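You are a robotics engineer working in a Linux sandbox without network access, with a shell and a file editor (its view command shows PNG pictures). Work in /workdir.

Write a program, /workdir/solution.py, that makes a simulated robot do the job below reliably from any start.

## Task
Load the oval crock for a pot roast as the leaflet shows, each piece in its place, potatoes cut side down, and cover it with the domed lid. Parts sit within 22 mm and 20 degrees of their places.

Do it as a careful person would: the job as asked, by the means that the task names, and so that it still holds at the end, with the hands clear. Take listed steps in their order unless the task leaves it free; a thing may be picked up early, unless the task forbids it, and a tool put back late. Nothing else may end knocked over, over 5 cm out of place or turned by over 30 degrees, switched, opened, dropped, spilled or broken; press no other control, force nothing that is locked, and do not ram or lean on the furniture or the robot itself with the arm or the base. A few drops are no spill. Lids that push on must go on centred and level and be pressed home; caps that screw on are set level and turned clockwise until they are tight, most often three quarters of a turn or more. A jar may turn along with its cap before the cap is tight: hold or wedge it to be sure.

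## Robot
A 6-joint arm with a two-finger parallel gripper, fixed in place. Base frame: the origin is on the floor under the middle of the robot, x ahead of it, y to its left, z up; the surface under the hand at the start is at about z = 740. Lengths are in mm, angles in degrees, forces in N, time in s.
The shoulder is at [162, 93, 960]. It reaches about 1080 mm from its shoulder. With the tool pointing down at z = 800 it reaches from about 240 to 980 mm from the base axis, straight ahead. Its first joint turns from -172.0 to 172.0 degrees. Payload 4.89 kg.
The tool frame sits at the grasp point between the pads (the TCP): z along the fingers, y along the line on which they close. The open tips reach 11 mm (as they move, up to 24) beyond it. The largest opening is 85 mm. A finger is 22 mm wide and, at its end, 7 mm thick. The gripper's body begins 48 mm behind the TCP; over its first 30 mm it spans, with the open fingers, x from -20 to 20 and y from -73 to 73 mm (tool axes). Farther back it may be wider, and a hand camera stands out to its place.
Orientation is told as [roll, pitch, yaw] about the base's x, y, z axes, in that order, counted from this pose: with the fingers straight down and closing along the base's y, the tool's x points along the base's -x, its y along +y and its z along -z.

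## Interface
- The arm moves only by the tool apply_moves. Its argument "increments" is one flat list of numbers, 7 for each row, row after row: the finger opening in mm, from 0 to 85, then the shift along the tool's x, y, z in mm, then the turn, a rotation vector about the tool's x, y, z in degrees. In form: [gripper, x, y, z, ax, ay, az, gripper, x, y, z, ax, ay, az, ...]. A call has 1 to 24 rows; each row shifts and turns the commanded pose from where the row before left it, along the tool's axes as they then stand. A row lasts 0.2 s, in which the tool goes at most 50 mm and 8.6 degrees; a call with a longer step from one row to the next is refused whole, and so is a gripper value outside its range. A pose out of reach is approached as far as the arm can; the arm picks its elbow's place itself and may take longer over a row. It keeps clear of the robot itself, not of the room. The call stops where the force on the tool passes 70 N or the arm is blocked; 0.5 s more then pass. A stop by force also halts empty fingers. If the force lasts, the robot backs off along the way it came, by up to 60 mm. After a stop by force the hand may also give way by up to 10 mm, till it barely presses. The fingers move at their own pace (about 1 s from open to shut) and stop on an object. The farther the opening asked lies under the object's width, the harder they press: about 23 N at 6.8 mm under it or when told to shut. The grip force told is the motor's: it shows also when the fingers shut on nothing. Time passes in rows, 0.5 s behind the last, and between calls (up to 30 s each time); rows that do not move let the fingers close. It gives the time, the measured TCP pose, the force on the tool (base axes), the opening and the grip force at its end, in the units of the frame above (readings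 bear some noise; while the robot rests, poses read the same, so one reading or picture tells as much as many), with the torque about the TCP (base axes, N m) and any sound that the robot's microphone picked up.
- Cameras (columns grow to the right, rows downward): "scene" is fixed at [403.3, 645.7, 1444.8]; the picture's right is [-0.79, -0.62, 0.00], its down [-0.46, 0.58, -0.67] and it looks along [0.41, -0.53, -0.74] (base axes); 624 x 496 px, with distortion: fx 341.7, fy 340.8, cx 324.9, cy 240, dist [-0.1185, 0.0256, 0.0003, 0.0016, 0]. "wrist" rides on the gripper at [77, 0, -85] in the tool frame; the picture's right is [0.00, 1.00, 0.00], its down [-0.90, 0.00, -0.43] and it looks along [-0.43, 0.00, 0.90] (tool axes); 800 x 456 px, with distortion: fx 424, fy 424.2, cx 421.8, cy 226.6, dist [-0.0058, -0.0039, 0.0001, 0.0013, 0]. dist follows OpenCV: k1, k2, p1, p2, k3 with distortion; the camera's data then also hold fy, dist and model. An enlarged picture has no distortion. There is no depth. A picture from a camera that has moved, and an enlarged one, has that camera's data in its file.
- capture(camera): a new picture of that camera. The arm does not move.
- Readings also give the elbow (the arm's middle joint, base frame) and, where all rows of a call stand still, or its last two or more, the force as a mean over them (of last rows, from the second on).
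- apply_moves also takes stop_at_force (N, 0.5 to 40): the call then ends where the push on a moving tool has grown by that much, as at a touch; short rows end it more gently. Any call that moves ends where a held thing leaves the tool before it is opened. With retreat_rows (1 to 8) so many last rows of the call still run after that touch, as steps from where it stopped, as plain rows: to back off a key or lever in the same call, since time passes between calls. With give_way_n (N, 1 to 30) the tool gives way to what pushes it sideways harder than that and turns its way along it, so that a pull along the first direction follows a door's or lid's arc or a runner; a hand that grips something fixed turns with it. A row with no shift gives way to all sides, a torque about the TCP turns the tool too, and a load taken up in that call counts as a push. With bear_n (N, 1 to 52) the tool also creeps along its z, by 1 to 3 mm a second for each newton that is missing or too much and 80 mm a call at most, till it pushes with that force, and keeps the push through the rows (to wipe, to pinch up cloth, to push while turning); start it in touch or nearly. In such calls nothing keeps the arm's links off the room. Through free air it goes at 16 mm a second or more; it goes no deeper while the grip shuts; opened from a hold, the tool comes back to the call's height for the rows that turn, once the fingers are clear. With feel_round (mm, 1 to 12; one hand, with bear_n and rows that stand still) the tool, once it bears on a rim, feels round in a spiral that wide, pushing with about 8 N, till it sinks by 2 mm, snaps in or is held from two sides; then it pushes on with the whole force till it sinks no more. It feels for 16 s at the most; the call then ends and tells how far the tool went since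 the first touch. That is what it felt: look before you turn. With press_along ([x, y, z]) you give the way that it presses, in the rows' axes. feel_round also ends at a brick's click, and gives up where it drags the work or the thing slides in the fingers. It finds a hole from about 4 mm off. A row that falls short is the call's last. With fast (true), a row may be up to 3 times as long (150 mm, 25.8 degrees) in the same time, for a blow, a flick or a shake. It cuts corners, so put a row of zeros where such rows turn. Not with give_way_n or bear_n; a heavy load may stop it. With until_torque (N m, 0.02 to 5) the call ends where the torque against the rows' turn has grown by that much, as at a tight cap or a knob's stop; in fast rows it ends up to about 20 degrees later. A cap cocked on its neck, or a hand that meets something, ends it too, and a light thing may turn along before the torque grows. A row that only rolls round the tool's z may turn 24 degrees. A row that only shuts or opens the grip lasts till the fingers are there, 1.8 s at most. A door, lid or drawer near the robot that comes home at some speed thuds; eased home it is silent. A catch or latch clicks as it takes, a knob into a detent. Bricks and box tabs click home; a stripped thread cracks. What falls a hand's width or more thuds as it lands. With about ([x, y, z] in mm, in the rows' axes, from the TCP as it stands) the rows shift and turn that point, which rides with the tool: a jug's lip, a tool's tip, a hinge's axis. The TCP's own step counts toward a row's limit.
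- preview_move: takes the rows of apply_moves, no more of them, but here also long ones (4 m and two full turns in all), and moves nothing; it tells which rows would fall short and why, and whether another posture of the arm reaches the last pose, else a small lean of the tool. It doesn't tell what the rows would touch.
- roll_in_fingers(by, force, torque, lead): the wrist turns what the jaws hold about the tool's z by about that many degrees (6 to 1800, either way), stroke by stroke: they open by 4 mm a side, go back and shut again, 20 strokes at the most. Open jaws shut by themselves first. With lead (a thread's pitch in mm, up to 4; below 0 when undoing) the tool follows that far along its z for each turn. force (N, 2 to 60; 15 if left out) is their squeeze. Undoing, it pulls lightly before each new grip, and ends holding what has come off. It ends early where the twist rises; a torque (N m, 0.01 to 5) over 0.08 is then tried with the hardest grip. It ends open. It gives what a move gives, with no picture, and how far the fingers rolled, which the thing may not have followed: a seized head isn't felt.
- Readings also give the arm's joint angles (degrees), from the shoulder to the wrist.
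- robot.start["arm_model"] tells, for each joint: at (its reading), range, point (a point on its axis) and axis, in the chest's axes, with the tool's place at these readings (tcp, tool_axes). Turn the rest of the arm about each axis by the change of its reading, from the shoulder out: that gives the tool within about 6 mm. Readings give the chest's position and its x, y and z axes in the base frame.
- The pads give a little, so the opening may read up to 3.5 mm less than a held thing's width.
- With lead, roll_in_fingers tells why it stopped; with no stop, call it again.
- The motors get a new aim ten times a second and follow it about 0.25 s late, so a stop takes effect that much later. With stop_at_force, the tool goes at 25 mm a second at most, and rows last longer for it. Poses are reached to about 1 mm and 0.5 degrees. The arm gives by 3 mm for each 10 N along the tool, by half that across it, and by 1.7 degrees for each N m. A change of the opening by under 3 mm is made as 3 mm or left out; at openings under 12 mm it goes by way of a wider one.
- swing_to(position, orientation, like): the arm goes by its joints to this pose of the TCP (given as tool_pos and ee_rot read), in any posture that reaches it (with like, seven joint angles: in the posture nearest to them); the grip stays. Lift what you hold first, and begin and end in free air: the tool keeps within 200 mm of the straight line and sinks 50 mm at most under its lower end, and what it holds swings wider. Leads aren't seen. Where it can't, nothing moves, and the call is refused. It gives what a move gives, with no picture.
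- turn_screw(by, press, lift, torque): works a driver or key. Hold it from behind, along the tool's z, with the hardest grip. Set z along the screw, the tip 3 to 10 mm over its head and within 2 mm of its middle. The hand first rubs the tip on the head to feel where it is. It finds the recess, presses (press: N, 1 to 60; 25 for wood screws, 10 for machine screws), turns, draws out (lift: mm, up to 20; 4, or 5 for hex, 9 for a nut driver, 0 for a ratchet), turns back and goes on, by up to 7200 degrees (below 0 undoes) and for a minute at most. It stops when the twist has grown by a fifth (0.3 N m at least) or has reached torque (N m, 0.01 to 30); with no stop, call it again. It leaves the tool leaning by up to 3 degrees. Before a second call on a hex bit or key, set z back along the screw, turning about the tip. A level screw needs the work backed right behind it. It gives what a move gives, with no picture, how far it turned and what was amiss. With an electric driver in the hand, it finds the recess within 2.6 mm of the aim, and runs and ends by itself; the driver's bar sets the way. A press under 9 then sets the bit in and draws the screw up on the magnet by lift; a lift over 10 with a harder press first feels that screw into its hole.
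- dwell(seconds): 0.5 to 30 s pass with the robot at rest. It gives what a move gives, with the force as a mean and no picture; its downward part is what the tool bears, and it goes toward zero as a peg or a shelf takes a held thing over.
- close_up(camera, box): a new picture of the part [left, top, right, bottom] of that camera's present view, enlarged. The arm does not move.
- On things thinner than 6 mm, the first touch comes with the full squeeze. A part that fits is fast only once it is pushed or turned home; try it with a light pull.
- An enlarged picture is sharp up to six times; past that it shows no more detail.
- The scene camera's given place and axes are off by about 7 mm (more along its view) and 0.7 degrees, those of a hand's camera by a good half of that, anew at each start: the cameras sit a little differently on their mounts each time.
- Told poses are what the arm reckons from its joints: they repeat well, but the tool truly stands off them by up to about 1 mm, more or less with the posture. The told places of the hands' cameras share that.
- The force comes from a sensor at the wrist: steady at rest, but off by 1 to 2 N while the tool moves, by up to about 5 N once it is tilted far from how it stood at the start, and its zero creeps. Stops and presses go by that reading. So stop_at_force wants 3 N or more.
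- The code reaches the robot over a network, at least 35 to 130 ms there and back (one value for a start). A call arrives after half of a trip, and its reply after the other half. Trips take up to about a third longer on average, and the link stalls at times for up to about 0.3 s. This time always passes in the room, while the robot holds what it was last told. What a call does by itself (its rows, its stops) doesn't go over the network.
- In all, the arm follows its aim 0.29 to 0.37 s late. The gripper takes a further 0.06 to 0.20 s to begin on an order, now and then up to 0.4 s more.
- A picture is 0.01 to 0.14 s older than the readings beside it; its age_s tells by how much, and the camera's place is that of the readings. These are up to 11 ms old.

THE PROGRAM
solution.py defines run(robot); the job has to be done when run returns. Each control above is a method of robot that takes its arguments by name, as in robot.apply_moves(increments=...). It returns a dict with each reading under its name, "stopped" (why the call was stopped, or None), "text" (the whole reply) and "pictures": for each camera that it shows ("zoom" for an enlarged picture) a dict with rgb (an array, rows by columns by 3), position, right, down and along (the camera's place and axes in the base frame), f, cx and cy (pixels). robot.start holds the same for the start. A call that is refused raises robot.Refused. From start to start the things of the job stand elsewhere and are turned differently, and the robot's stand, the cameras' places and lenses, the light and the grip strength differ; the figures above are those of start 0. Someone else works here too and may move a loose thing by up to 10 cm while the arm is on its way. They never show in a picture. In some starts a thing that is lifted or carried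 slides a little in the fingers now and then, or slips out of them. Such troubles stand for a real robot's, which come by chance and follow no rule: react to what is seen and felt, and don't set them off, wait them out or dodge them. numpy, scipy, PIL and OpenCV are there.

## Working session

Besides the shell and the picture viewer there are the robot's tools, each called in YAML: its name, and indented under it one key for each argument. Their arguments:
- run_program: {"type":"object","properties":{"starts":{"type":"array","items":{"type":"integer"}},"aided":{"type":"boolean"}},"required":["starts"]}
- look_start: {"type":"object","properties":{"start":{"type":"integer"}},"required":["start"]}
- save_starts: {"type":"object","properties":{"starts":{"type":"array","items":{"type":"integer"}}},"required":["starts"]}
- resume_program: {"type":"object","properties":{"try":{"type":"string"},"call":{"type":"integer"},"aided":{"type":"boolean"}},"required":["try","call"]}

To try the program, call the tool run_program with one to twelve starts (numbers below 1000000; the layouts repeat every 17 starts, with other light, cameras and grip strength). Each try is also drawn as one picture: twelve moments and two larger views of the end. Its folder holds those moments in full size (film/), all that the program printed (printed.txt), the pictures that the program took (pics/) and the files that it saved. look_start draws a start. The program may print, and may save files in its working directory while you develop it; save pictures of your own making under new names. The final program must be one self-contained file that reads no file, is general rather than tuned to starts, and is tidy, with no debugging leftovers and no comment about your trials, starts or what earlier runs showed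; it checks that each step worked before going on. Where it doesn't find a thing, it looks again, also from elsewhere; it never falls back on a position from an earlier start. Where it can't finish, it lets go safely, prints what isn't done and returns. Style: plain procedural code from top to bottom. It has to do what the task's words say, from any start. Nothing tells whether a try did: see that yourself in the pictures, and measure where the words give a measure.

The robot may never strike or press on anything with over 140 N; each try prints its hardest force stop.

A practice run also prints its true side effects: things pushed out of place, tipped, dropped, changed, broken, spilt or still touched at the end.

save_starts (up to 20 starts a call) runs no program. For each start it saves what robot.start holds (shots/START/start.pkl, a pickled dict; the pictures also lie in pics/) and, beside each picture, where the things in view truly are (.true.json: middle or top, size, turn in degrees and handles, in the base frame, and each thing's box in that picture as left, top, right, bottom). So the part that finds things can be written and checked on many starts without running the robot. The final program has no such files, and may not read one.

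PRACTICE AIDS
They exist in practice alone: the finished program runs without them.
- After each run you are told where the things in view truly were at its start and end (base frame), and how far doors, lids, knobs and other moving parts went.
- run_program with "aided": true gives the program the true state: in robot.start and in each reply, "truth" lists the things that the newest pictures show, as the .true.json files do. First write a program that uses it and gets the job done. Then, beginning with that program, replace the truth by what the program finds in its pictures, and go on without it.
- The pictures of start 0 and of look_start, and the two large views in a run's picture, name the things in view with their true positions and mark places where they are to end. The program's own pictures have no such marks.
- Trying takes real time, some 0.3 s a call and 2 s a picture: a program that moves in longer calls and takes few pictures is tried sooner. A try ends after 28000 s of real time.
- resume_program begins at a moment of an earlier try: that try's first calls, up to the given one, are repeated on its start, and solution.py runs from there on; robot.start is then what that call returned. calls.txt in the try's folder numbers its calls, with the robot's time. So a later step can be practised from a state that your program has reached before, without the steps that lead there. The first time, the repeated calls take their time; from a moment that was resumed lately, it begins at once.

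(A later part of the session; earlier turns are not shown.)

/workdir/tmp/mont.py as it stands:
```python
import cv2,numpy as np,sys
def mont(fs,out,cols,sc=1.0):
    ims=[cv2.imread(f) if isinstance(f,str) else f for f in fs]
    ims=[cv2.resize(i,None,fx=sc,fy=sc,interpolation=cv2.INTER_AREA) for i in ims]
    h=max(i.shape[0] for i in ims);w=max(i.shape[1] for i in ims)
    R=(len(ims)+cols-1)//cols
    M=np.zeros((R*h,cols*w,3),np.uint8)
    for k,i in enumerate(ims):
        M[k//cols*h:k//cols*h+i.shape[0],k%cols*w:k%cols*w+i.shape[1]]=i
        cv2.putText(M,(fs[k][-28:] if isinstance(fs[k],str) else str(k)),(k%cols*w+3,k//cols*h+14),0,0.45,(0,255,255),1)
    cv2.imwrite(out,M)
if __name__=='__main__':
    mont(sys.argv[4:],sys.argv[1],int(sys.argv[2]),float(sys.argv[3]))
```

View /workdir/tmp/s1.png

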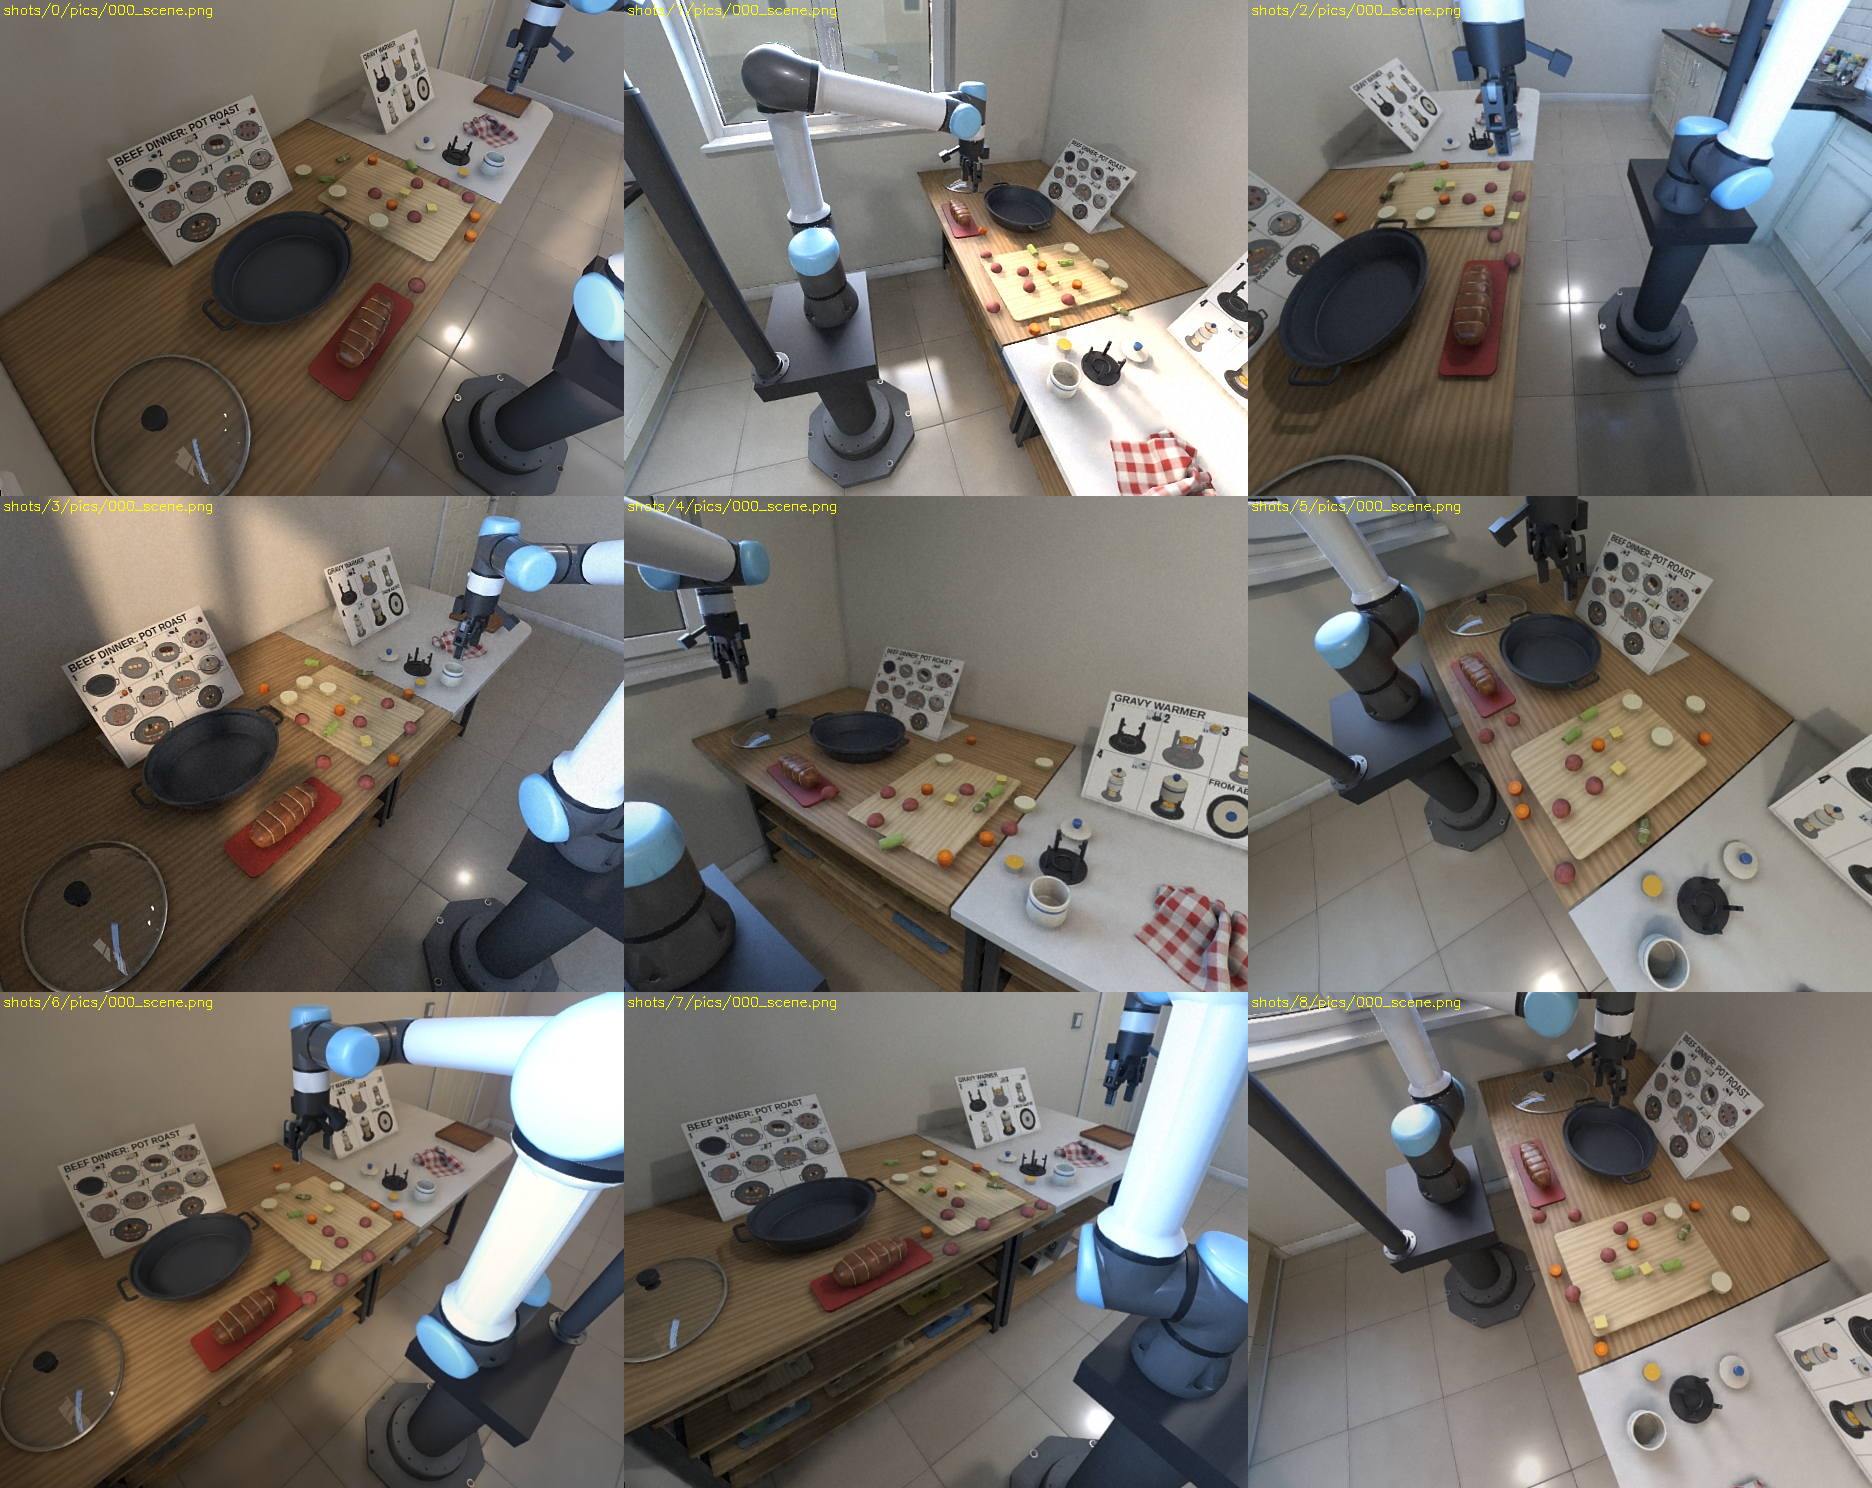

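View /workdir/tmp/s2.png

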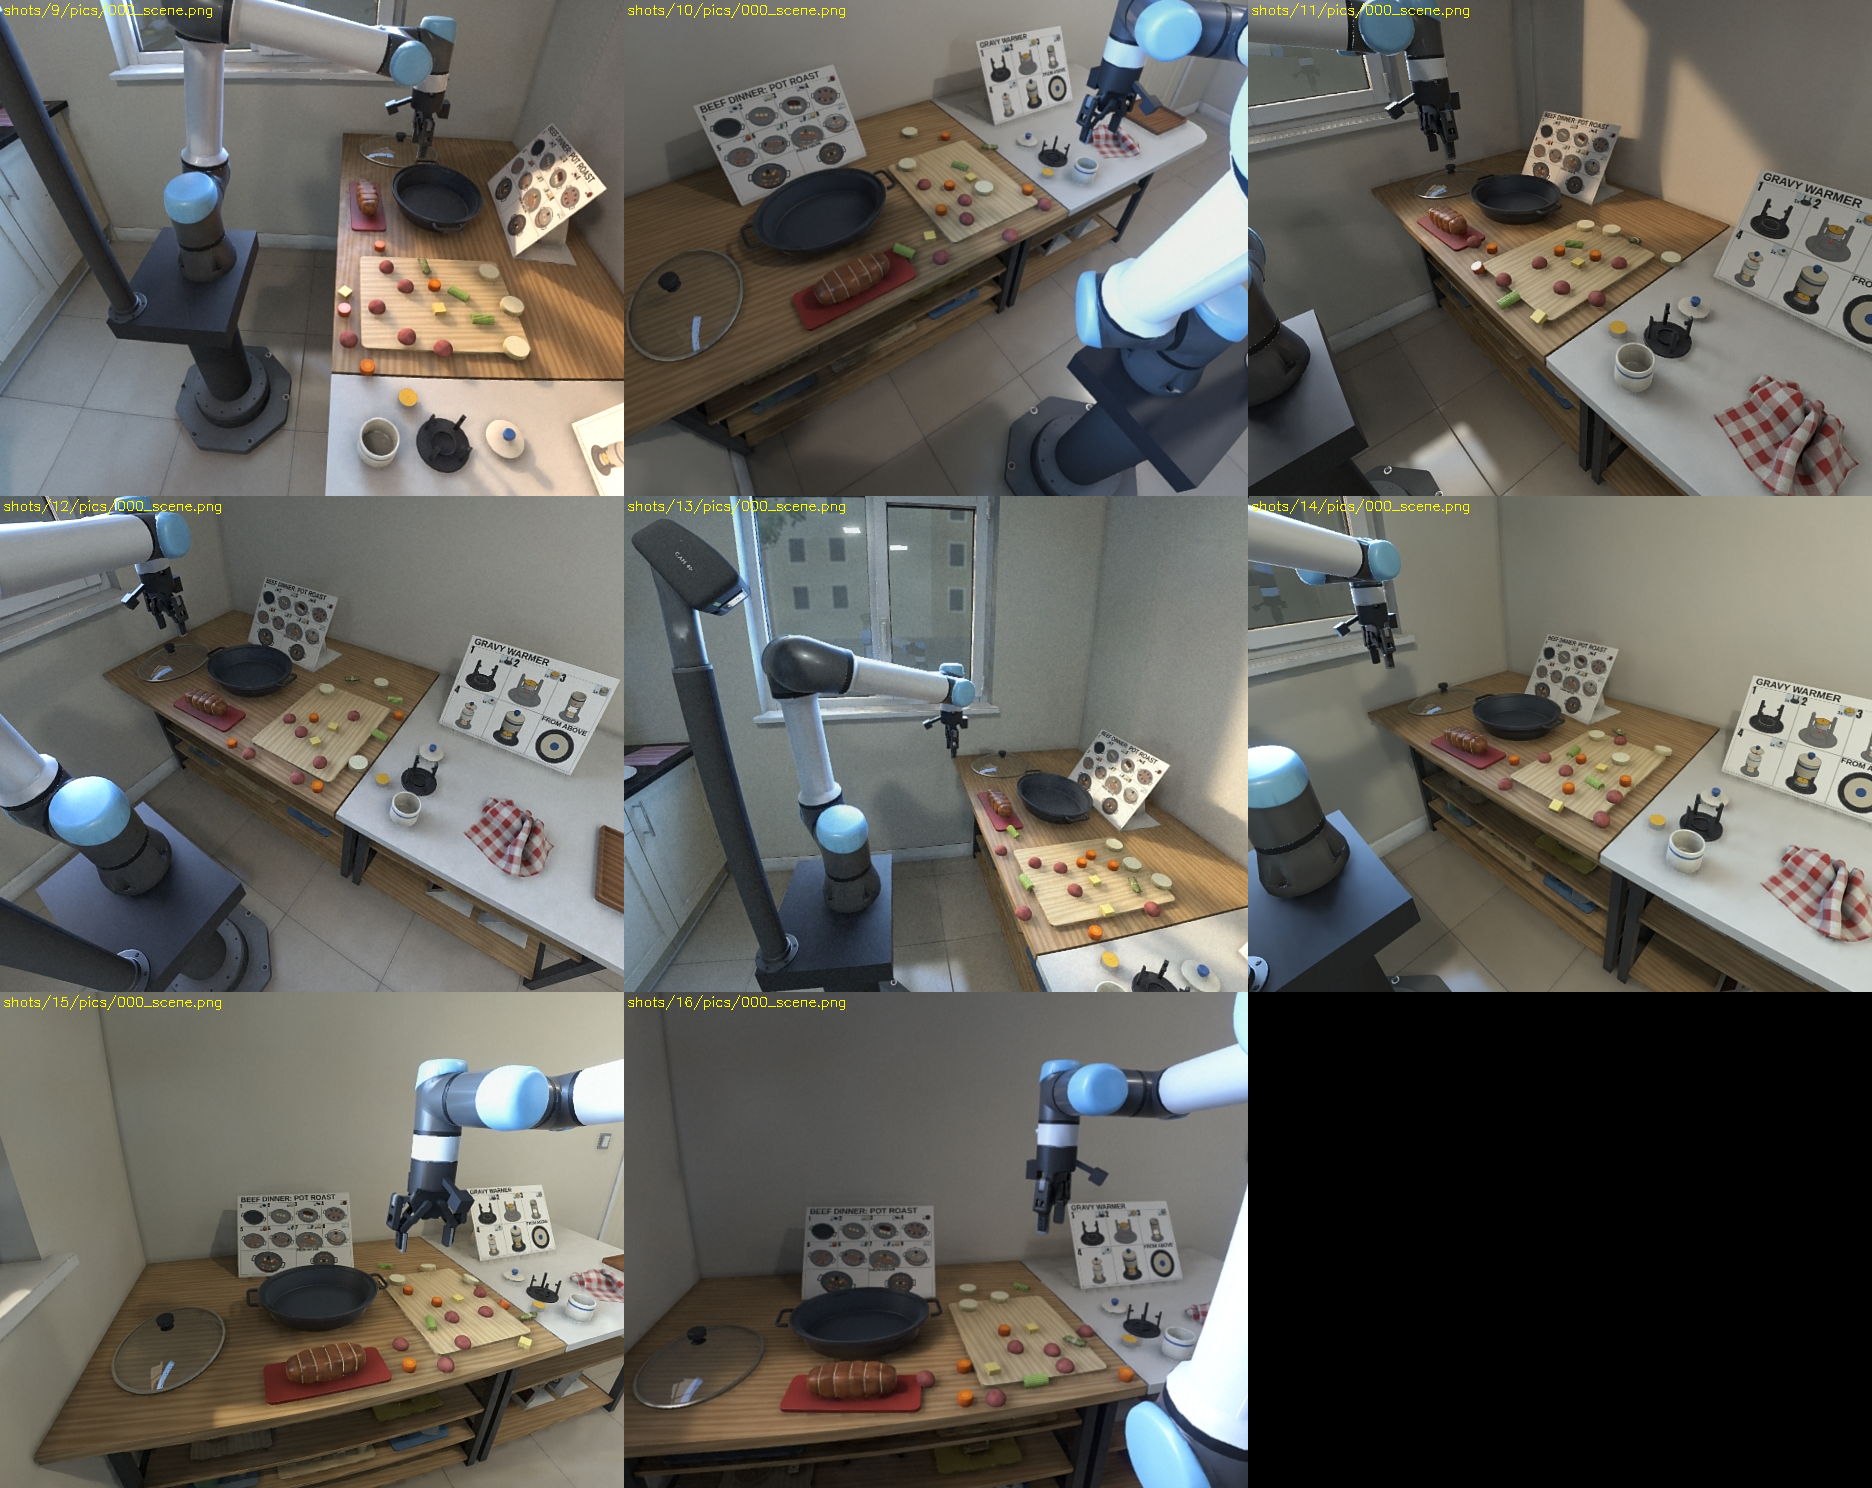

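```bash
cd /workdir; cat > solution.py <<'E'
import numpy as np
from scipy.spatial.transform import Rotation as Rot
R0=np.diag([-1.,1,-1])
def rot_of(r): return Rot.from_euler('xyz',r,degrees=True).as_matrix()@R0
def run(robot):
    st=dict(p=np.array(robot.start['tool_pos']),R=rot_of(robot.start['ee_rot']))
    def go(p,e,g=85):
        p=np.array(p,float);R=rot_of(e)
        rv=Rot.from_matrix(st['R'].T@R).as_rotvec()
        n=int(np.ceil(max(np.linalg.norm(p-st['p'])/45,np.degrees(np.linalg.norm(rv))/8,1)))
        rows=[];Rc=st['R']
        for i in range(n):
            rows.append([g,*(Rc.T@(p-st['p'])/n),*np.degrees(rv/n)])
            Rc=Rc@Rot.from_rotvec(rv/n).as_matrix()
        for i in range(0,n,24):
            r=robot.apply_moves(increments=[float(x) for row in rows[i:i+24] for x in row])
        st['p']=p;st['R']=R
        print(r['text'],list(r['pictures']))
        return r
    go([700,330,1050],[0,-25,0])
    go([850,330,960],[0,-25,0])
    r=robot.capture(camera='wrist')
    print(r.keys())
    for b in [[200,0,420,125],[400,0,620,125],[200,100,420,225],[400,100,620,225],[200,200,420,325],[400,200,620,325]]:
        r=robot.close_up(camera='wrist',box=b)
    print({k:v for k,v in r['pictures']['zoom'].items() if k!='rgb'},r['pictures']['zoom']['rgb'].shape)
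E
```

```text
(no output)
```

run_program:
  starts: [0]
  aided: true

```text
start 0: the program ran to its end; ended at 8 s after 9 calls; force stops 0; side effects: none; picture: runs/003_start0/film.png
truly, at the start (base frame, mm): oval crock middle [777.0, 312.0, 776.0], turned -93.0 degrees; tied roast middle [534.0, 322.0, 779.0], turned -85.0 degrees; domed lid middle [711.0, 714.0, 783.0], turned -84.0 degrees; onion slice middle [859.0, -8.0, 758.0], turned -100.0 degrees; onion slice middle [695.0, 18.0, 758.0], turned -95.0 degrees; onion slice middle [1015.0, -30.0, 748.0], turned -99.0 degrees; potato half middle [629.0, -278.0, 751.0], turned -153.0 degrees; potato half middle [509.0, 130.0, 751.0], turned 77.0 degrees; potato half middle [769.0, -80.0, 761.0], turned 97.0 degrees; potato half middle [535.0, -252.0, 761.0], turned -146.0 degrees; potato half middle [692.0, -207.0, 761.0], turned 17.0 degrees; potato half middle [626.0, -68.0, 761.0], turned -89.0 degrees; carrot slice middle [468.0, -107.0, 750.0], turned 24.0 degrees; carrot slice middle [488.0, -188.0, 750.0], turned -67.0 degrees; carrot slice middle [866.0, -213.0, 760.0], turned 173.0 degrees; carrot slice middle [700.0, -64.0, 760.0], turned -91.0 degrees
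truly, at the end (base frame, mm): oval crock middle [777.0, 312.0, 776.0], turned -93.0 degrees; tied roast middle [534.0, 322.0, 779.0], turned -85.0 degrees; domed lid middle [711.0, 714.0, 783.0], turned -84.0 degrees; onion slice middle [859.0, -8.0, 758.0], turned -100.0 degrees; onion slice middle [695.0, 18.0, 758.0], turned -95.0 degrees; onion slice middle [1015.0, -30.0, 748.0], turned -99.0 degrees; potato half middle [629.0, -278.0, 751.0], turned -153.0 degrees; potato half middle [509.0, 130.0, 751.0], turned 77.0 degrees; potato half middle [769.0, -80.0, 761.0], turned 97.0 degrees; potato half middle [535.0, -252.0, 761.0], turned -146.0 degrees; potato half middle [692.0, -207.0, 761.0], turned 17.0 degrees; potato half middle [626.0, -68.0, 761.0], turned -89.0 degrees; carrot slice middle [468.0, -107.0, 750.0], turned 24.0 degrees; carrot slice middle [488.0, -188.0, 750.0], turned -67.0 degrees; carrot slice middle [866.0, -213.0, 760.0], turned 173.0 degrees; carrot slice middle [700.0, -64.0, 760.0], turned -91.0 degrees
time: 4.8
tool_pos: [699.4, 329.1, 1049.8]
ee_rot: [0.0, -24.8, -0.1]
wrist_force: [0.2, 0.6, 0.5]
ft_torque: [-0.12, 0.04, -0.03]
finger_gap: 85.1
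gripper_force: 0.1
joint angles: [19.2, 21.2, 0.0, 87.6, 132.3, 98.0, 17.7]
elbow: [203.0, 57.0, 1356.0]
joints allow a turn about the tool's z of: [150.0, -190.0]
chest position: [0.1, -0.1, 960.1]
chest axes: [[1.0, 0.0, 0.0], [0.0, 1.0, 0.0], [0.0, 0.0, 1.0]] []
time: 7.2
tool_pos: [849.7, 330.7, 960.0]
ee_rot: [-0.1, -24.7, -0.1]
wrist_force: [0.5, 0.3, 0.7]
ft_torque: [-0.07, 0.07, -0.03]
finger_gap: 85.1
gripper_force: 0.1
joint angles: [15.6, 43.2, 0.0, 66.3, 133.4, 96.5, 14.3]
elbow: [338.0, 85.1, 1270.1]
joints allow a turn about the tool's z of: [160.0, -190.0]
chest position: [0.1, -0.1, 960.1]
chest axes: [[1.0, 0.0, 0.0], [0.0, 1.0, 0.0], [0.0, 0.0, 1.0]] []
dict_keys(['stopped', 'text', 'taken', 'truth', 'pictures'])
{'position': array([ 744. ,  330.7, 1005.5]), 'right': array([ 0.0017,  1.    , -0.0012]), 'down': array([ 6.393e-01, -1.000e-04,  7.690e-01]), 'along': array([ 0.769 , -0.0021, -0.6393]), 'f': 1541.0, 'cx': 79.5, 'cy': 96.7, 'age_s': 0.04} (454, 800, 3)
```

```bash
cd /workdir; ls -R runs/003_start0; cat runs/003_start0/calls.txt
```

```text
runs/003_start0:
calls.txt
film
film.png
pics
printed.txt
solution.py

runs/003_start0/film:
00_0s.png
01_0s.png
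02_0s.png
03_7s.png
04_7s.png
05_7s.png
06_7s.png
07_7s.png
08_7s.png
09_8s.png
10_8s.png
11_8s.png

runs/003_start0/pics:
000_scene.json
000_scene.png
000_wrist.json
000_wrist.png
004_wrist.json
004_wrist.png
005_zoom.json
005_zoom.png
006_zoom.json
006_zoom.png
007_zoom.json
007_zoom.png
008_zoom.json
008_zoom.png
009_zoom.json
009_zoom.png
010_zoom.json
010_zoom.png
1 4.8 s apply_moves
2 7.2 s apply_moves
3 7.3 s capture
4 7.4 s close_up
5 7.5 s close_up
6 7.6 s close_up
7 7.7 s close_up
8 7.8 s close_up
9 7.9 s close_up
```

View /workdir/runs/003_start0/film.png

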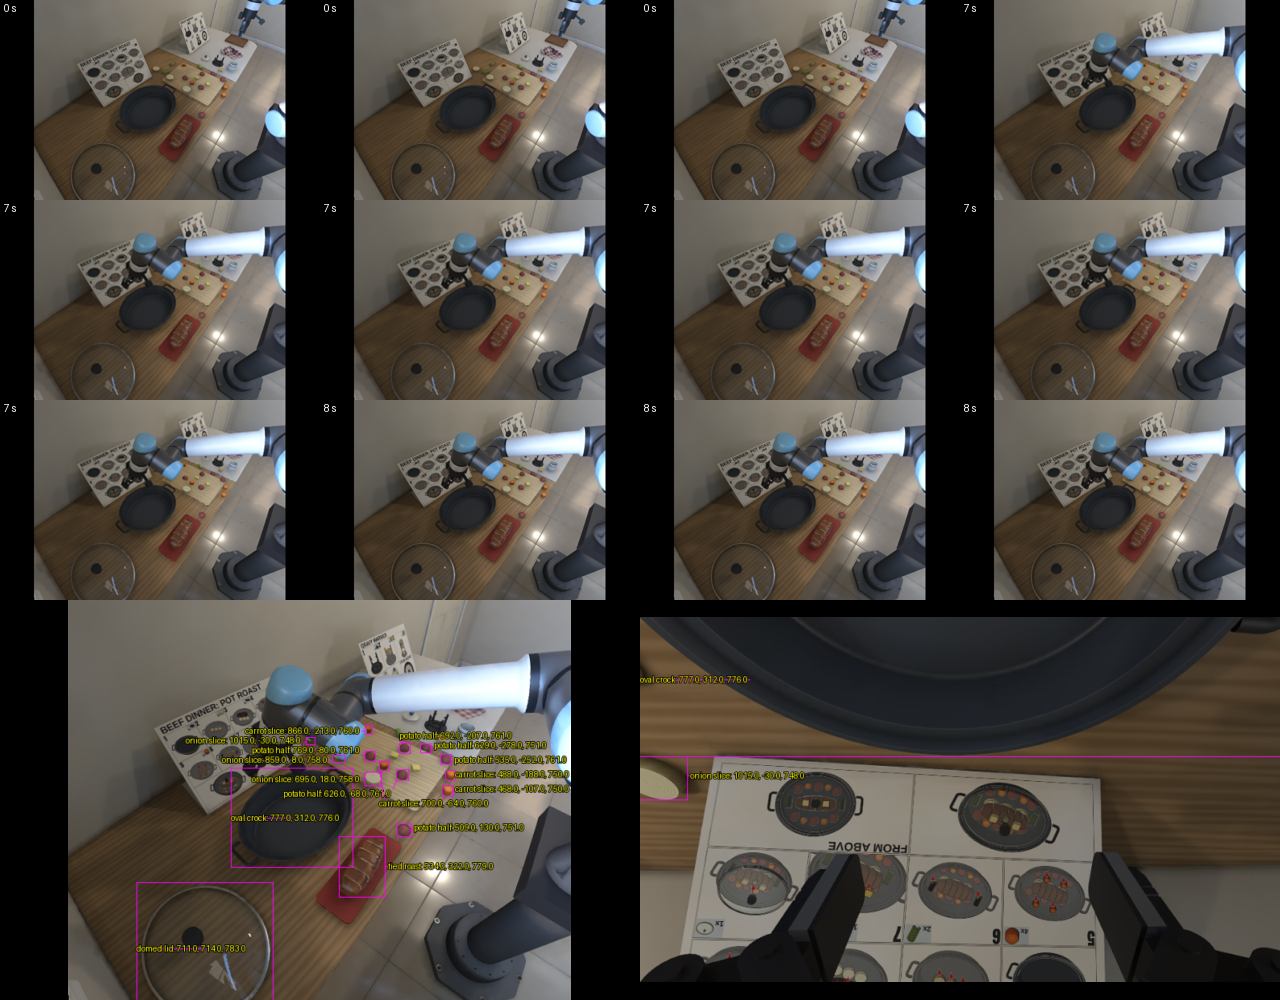

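```bash
cd /workdir; python3 - <<'E'
s=open('solution.py').read()
i=s.index('    go([700,330,1050]')
s=s[:i]+'''    go([700,330,1050],[0,-25,0])
    go([850,330,1050],[0,-50,0])
    r=robot.capture(camera='wrist')
    for y in (0,95,190):
      for x in (200,420):
        r=robot.close_up(camera='wrist',box=[x,y,x+240,y+137])
    go([850,330,960],[0,-35,0])
    r=robot.capture(camera='wrist')
    r=robot.close_up(camera='wrist',box=[140,70,340,184])
    r=robot.close_up(camera='wrist',box=[360,70,560,184])
'''
open('solution.py','w').write(s)
E
```

```text
(no output)
```

run_program:
  starts: [3]

```text
start 3: the program ran to its end; ended at 9 s after 13 calls; force stops 0; side effects: none; picture: runs/004_start3/film.png
truly, at the start (base frame, mm): oval crock middle [847.0, 363.0, 776.0], turned -91.0 degrees; tied roast middle [594.0, 360.0, 779.0], turned -89.0 degrees; domed lid middle [726.0, 761.0, 783.0], turned -94.0 degrees; onion slice middle [909.0, 42.0, 758.0], turned -100.0 degrees; onion slice middle [929.0, -50.0, 758.0], turned -173.0 degrees; onion slice middle [849.0, -74.0, 758.0], turned 156.0 degrees; potato half middle [530.0, 143.0, 751.0], turned 107.0 degrees; potato half middle [665.0, -144.0, 761.0], turned 5.0 degrees; potato half middle [656.0, 164.0, 751.0], turned -85.0 degrees; potato half middle [551.0, -98.0, 758.0], turned 47.0 degrees; potato half middle [808.0, 86.0, 761.0], turned -71.0 degrees; potato half middle [676.0, -18.0, 761.0], turned -89.0 degrees; carrot slice middle [520.0, 40.0, 750.0], turned -150.0 degrees; carrot slice middle [1013.0, 55.0, 750.0], turned 48.0 degrees; carrot slice middle [648.0, -238.0, 750.0], turned 94.0 degrees; carrot slice middle [750.0, -14.0, 760.0], turned -91.0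 degrees
truly, at the end (base frame, mm): oval crock middle [847.0, 363.0, 776.0], turned -91.0 degrees; tied roast middle [594.0, 360.0, 779.0], turned -89.0 degrees; domed lid middle [726.0, 761.0, 783.0], turned -94.0 degrees; onion slice middle [909.0, 42.0, 758.0], turned -100.0 degrees; onion slice middle [849.0, -74.0, 758.0], turned 156.0 degrees; potato half middle [530.0, 143.0, 751.0], turned 107.0 degrees; potato half middle [665.0, -144.0, 761.0], turned 5.0 degrees; potato half middle [656.0, 164.0, 751.0], turned -85.0 degrees; potato half middle [551.0, -98.0, 758.0], turned 47.0 degrees; potato half middle [808.0, 86.0, 761.0], turned -71.0 degrees; potato half middle [676.0, -18.0, 761.0], turned -89.0 degrees; carrot slice middle [520.0, 40.0, 750.0], turned -150.0 degrees; carrot slice middle [1013.0, 55.0, 750.0], turned 48.0 degrees; carrot slice middle [648.0, -238.0, 750.0], turned 94.0 degrees; carrot slice middle [750.0, -14.0, 760.0], turned -91.0 degrees; celery piece middle [720.0, 59.0, 758.0], turned 11.0 degrees
time: 4.3
tool_pos: [700.1, 329.6, 1050.7]
ee_rot: [0.1, -25.0, 0.1]
wrist_force: [-1.4, 0.5, -0.7]
ft_torque: [-0.05, -0.2, -0.04]
finger_gap: 85.3
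gripper_force: 0.0
joint angles: [19.2, 21.2, 0.0, 87.7, 132.7, 97.9, 17.5]
elbow: [203.0, 57.0, 1355.8]
joints allow a turn about the tool's z of: [150.0, -190.0]
chest position: [-0.0, -0.2, 960.0]
chest axes: [[1.0, 0.0, 0.0], [0.0, 1.0, 0.0], [0.0, 0.0, 1.0]] []
time: 6.7
tool_pos: [850.1, 330.4, 1050.7]
ee_rot: [-0.1, -49.9, 0.1]
wrist_force: [-2.6, 0.5, -1.2]
ft_torque: [0.0, -0.32, -0.05]
finger_gap: 85.3
gripper_force: 0.1
joint angles: [17.4, 37.0, 0.0, 78.3, 163.9, 103.2, 11.3]
elbow: [302.0, 82.9, 1299.2]
joints allow a turn about the tool's z of: [160.0, -180.0]
chest position: [-0.0, -0.2, 960.0]
chest axes: [[1.0, 0.0, 0.0], [0.0, 1.0, 0.0], [0.0, 0.0, 1.0]] []
time: 8.6
tool_pos: [850.0, 330.7, 960.0]
ee_rot: [0.0, -34.9, 0.0]
wrist_force: [-1.9, 0.3, -0.4]
ft_torque: [0.01, -0.2, -0.02]
finger_gap: 85.3
gripper_force: 0.1
joint angles: [16.3, 41.8, 0.0, 74.5, 150.1, 99.2, 13.5]
elbow: [329.9, 86.0, 1277.1]
joints allow a turn about the tool's z of: [160.0, -180.0]
chest position: [-0.0, -0.2, 960.0]
chest axes: [[1.0, 0.0, 0.0], [0.0, 1.0, 0.0], [0.0, 0.0, 1.0]] []
```

```bash
cd /workdir; ls runs/004_start3/pics/*.png; python3 - <<'E'
import cv2,glob,sys
sys.path.insert(0,'tmp')
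from mont import mont
fs=sorted(glob.glob('runs/004_start3/pics/*.png'))[2:]
ims=[cv2.imread(f)[::-1,::-1].copy() for f in fs]
mont([ims[i] for i in (0,7,6,5,4,3,2,1)],'tmp/a.png',2)
E
```

```text
runs/004_start3/pics/000_scene.png
runs/004_start3/pics/000_wrist.png
runs/004_start3/pics/004_wrist.png
runs/004_start3/pics/005_zoom.png
runs/004_start3/pics/006_zoom.png
runs/004_start3/pics/007_zoom.png
runs/004_start3/pics/008_zoom.png
runs/004_start3/pics/009_zoom.png
runs/004_start3/pics/010_zoom.png
runs/004_start3/pics/012_wrist.png
runs/004_start3/pics/013_zoom.png
runs/004_start3/pics/014_zoom.png
```

View /workdir/tmp/a.png

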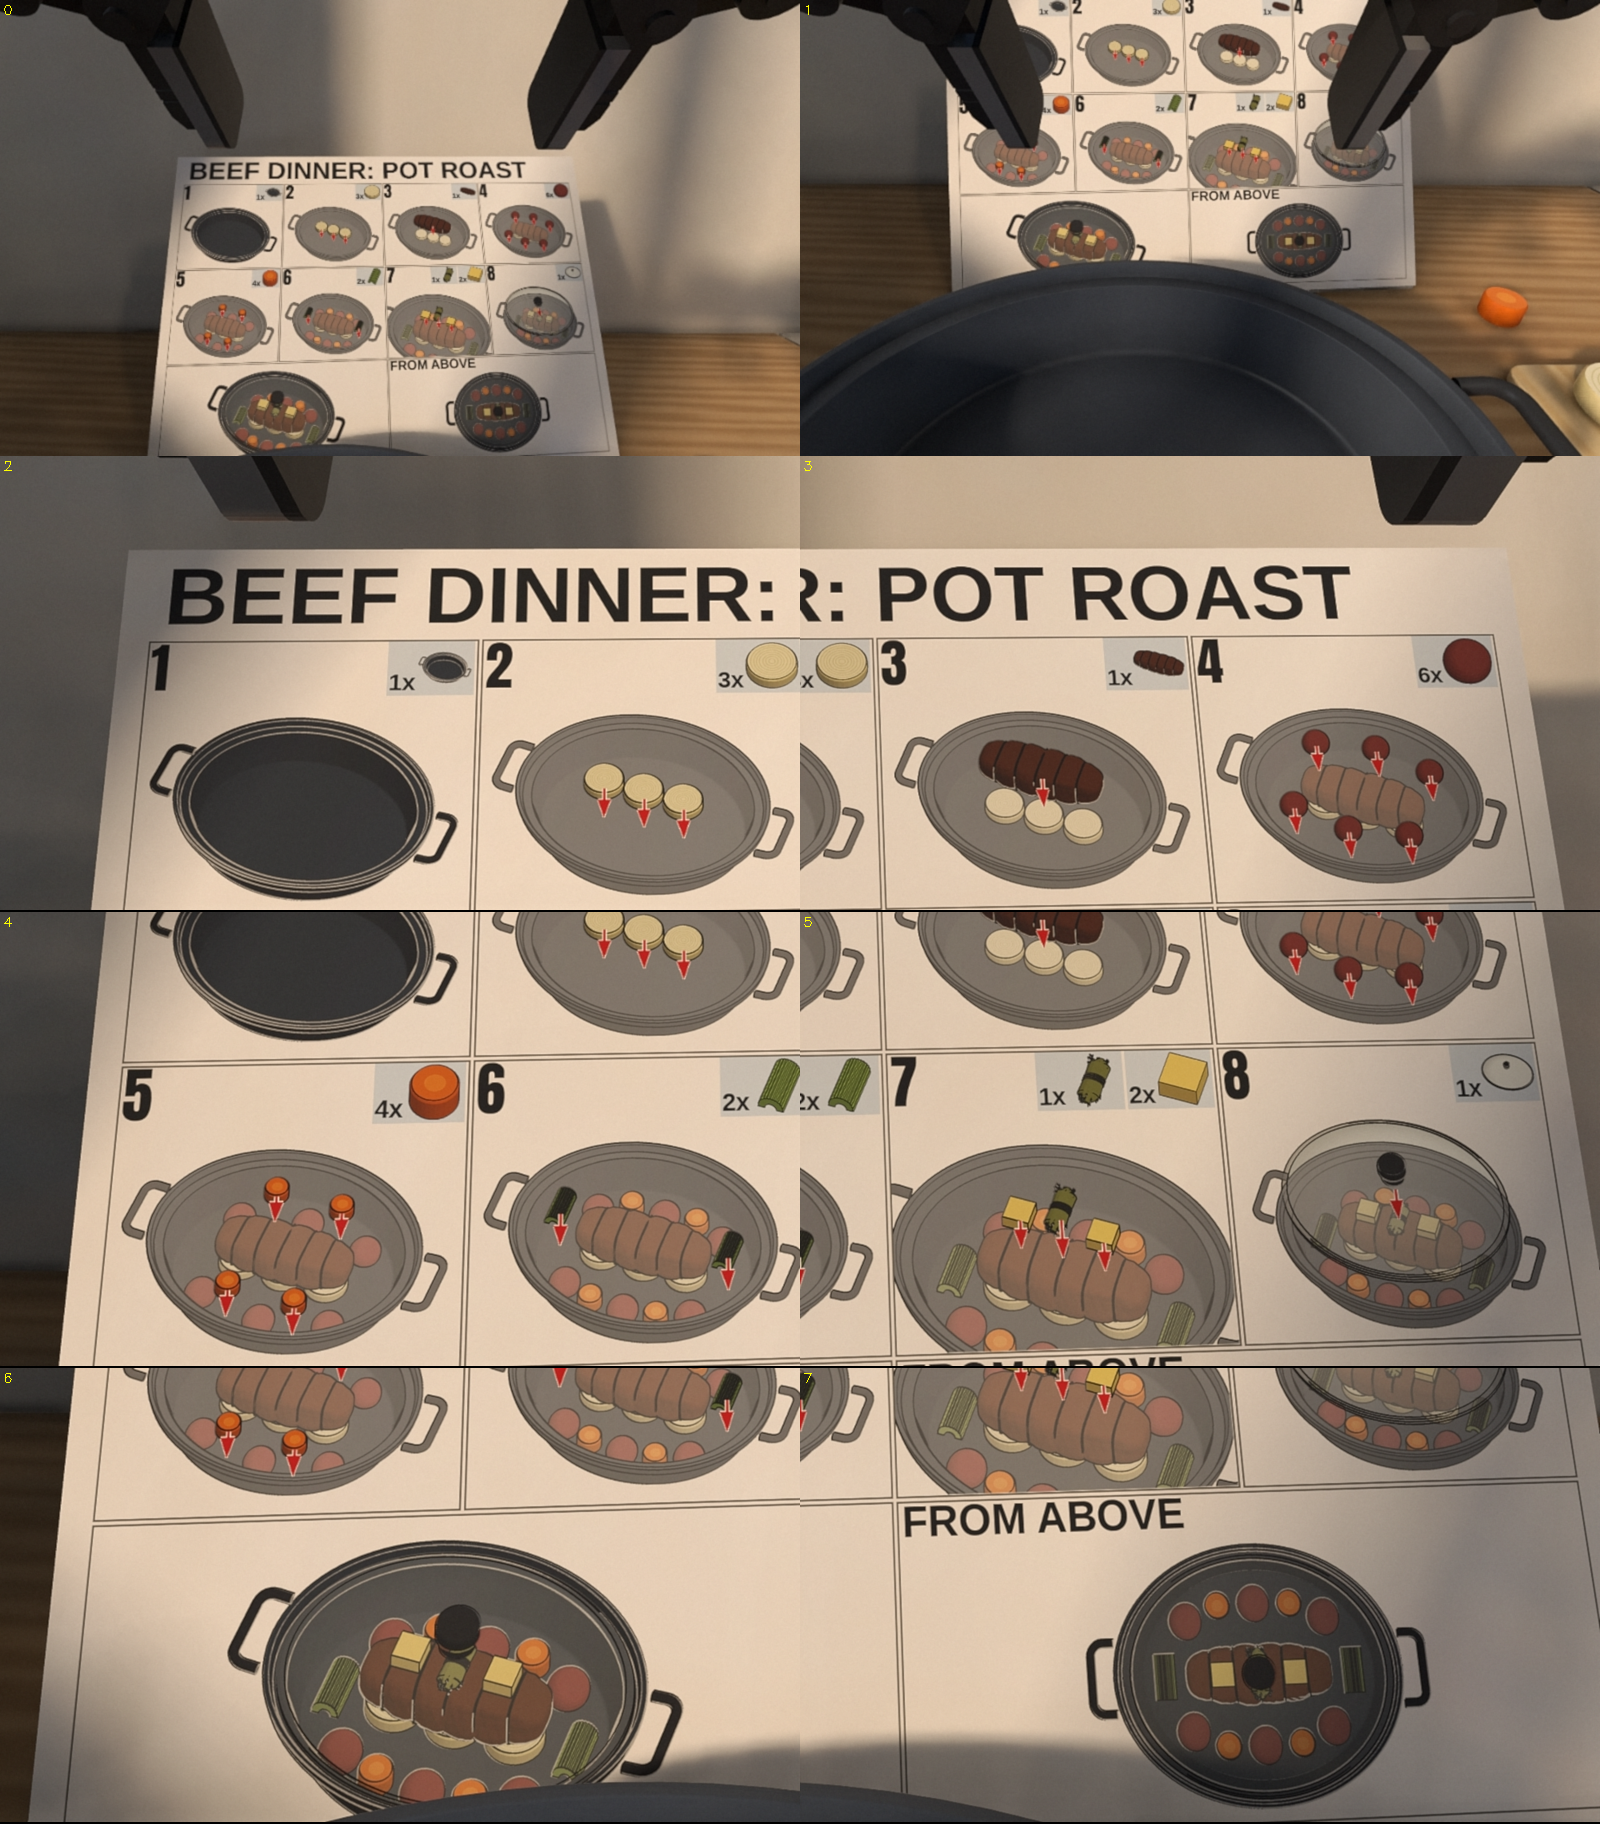

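```bash
cd /workdir; python3 tmp/mont.py tmp/a.png 3 0.75 shots/{2..16}/pics/000_wrist.png
python3 - <<'E'
s=open('solution.py').read()
i=s.index('    go([700,330,1050]')
s=s[:i].replace("        print(r['text'],list(r['pictures']))\n","")+'''    import pickle
    out=[]
    def cap(box=None):
        r=robot.capture(camera='wrist') if box is None else robot.close_up(camera='wrist',box=box)
        out.append(r)
    go([700,250,1050],[0,-25,0])
    go([960,255,900],[0,-30,0])
    cap()
    cap([250,30,600,230])
    go([960,400,900],[0,-30,0])
    cap()
    cap([250,30,600,230])
    go([800,312,1150],[0,15,0])
    cap()
    go([700,312,1000],[0,0,0])
    cap()
    go([750,0,1000],[0,15,0])
    cap()
    for b in [[0,0,400,228],[400,0,800,228],[200,150,600,378],[100,100,300,214],[300,100,500,214]]: cap(b)
    go([880,-150,950],[0,0,0])
    cap()
    cap([300,100,500,214])
    go([620,600,1000],[0,-10,45])
    cap()
    pickle.dump(out,open('explore.pkl','wb'))
'''
open('solution.py','w').write(s)
E
```

```text
(no output)
```

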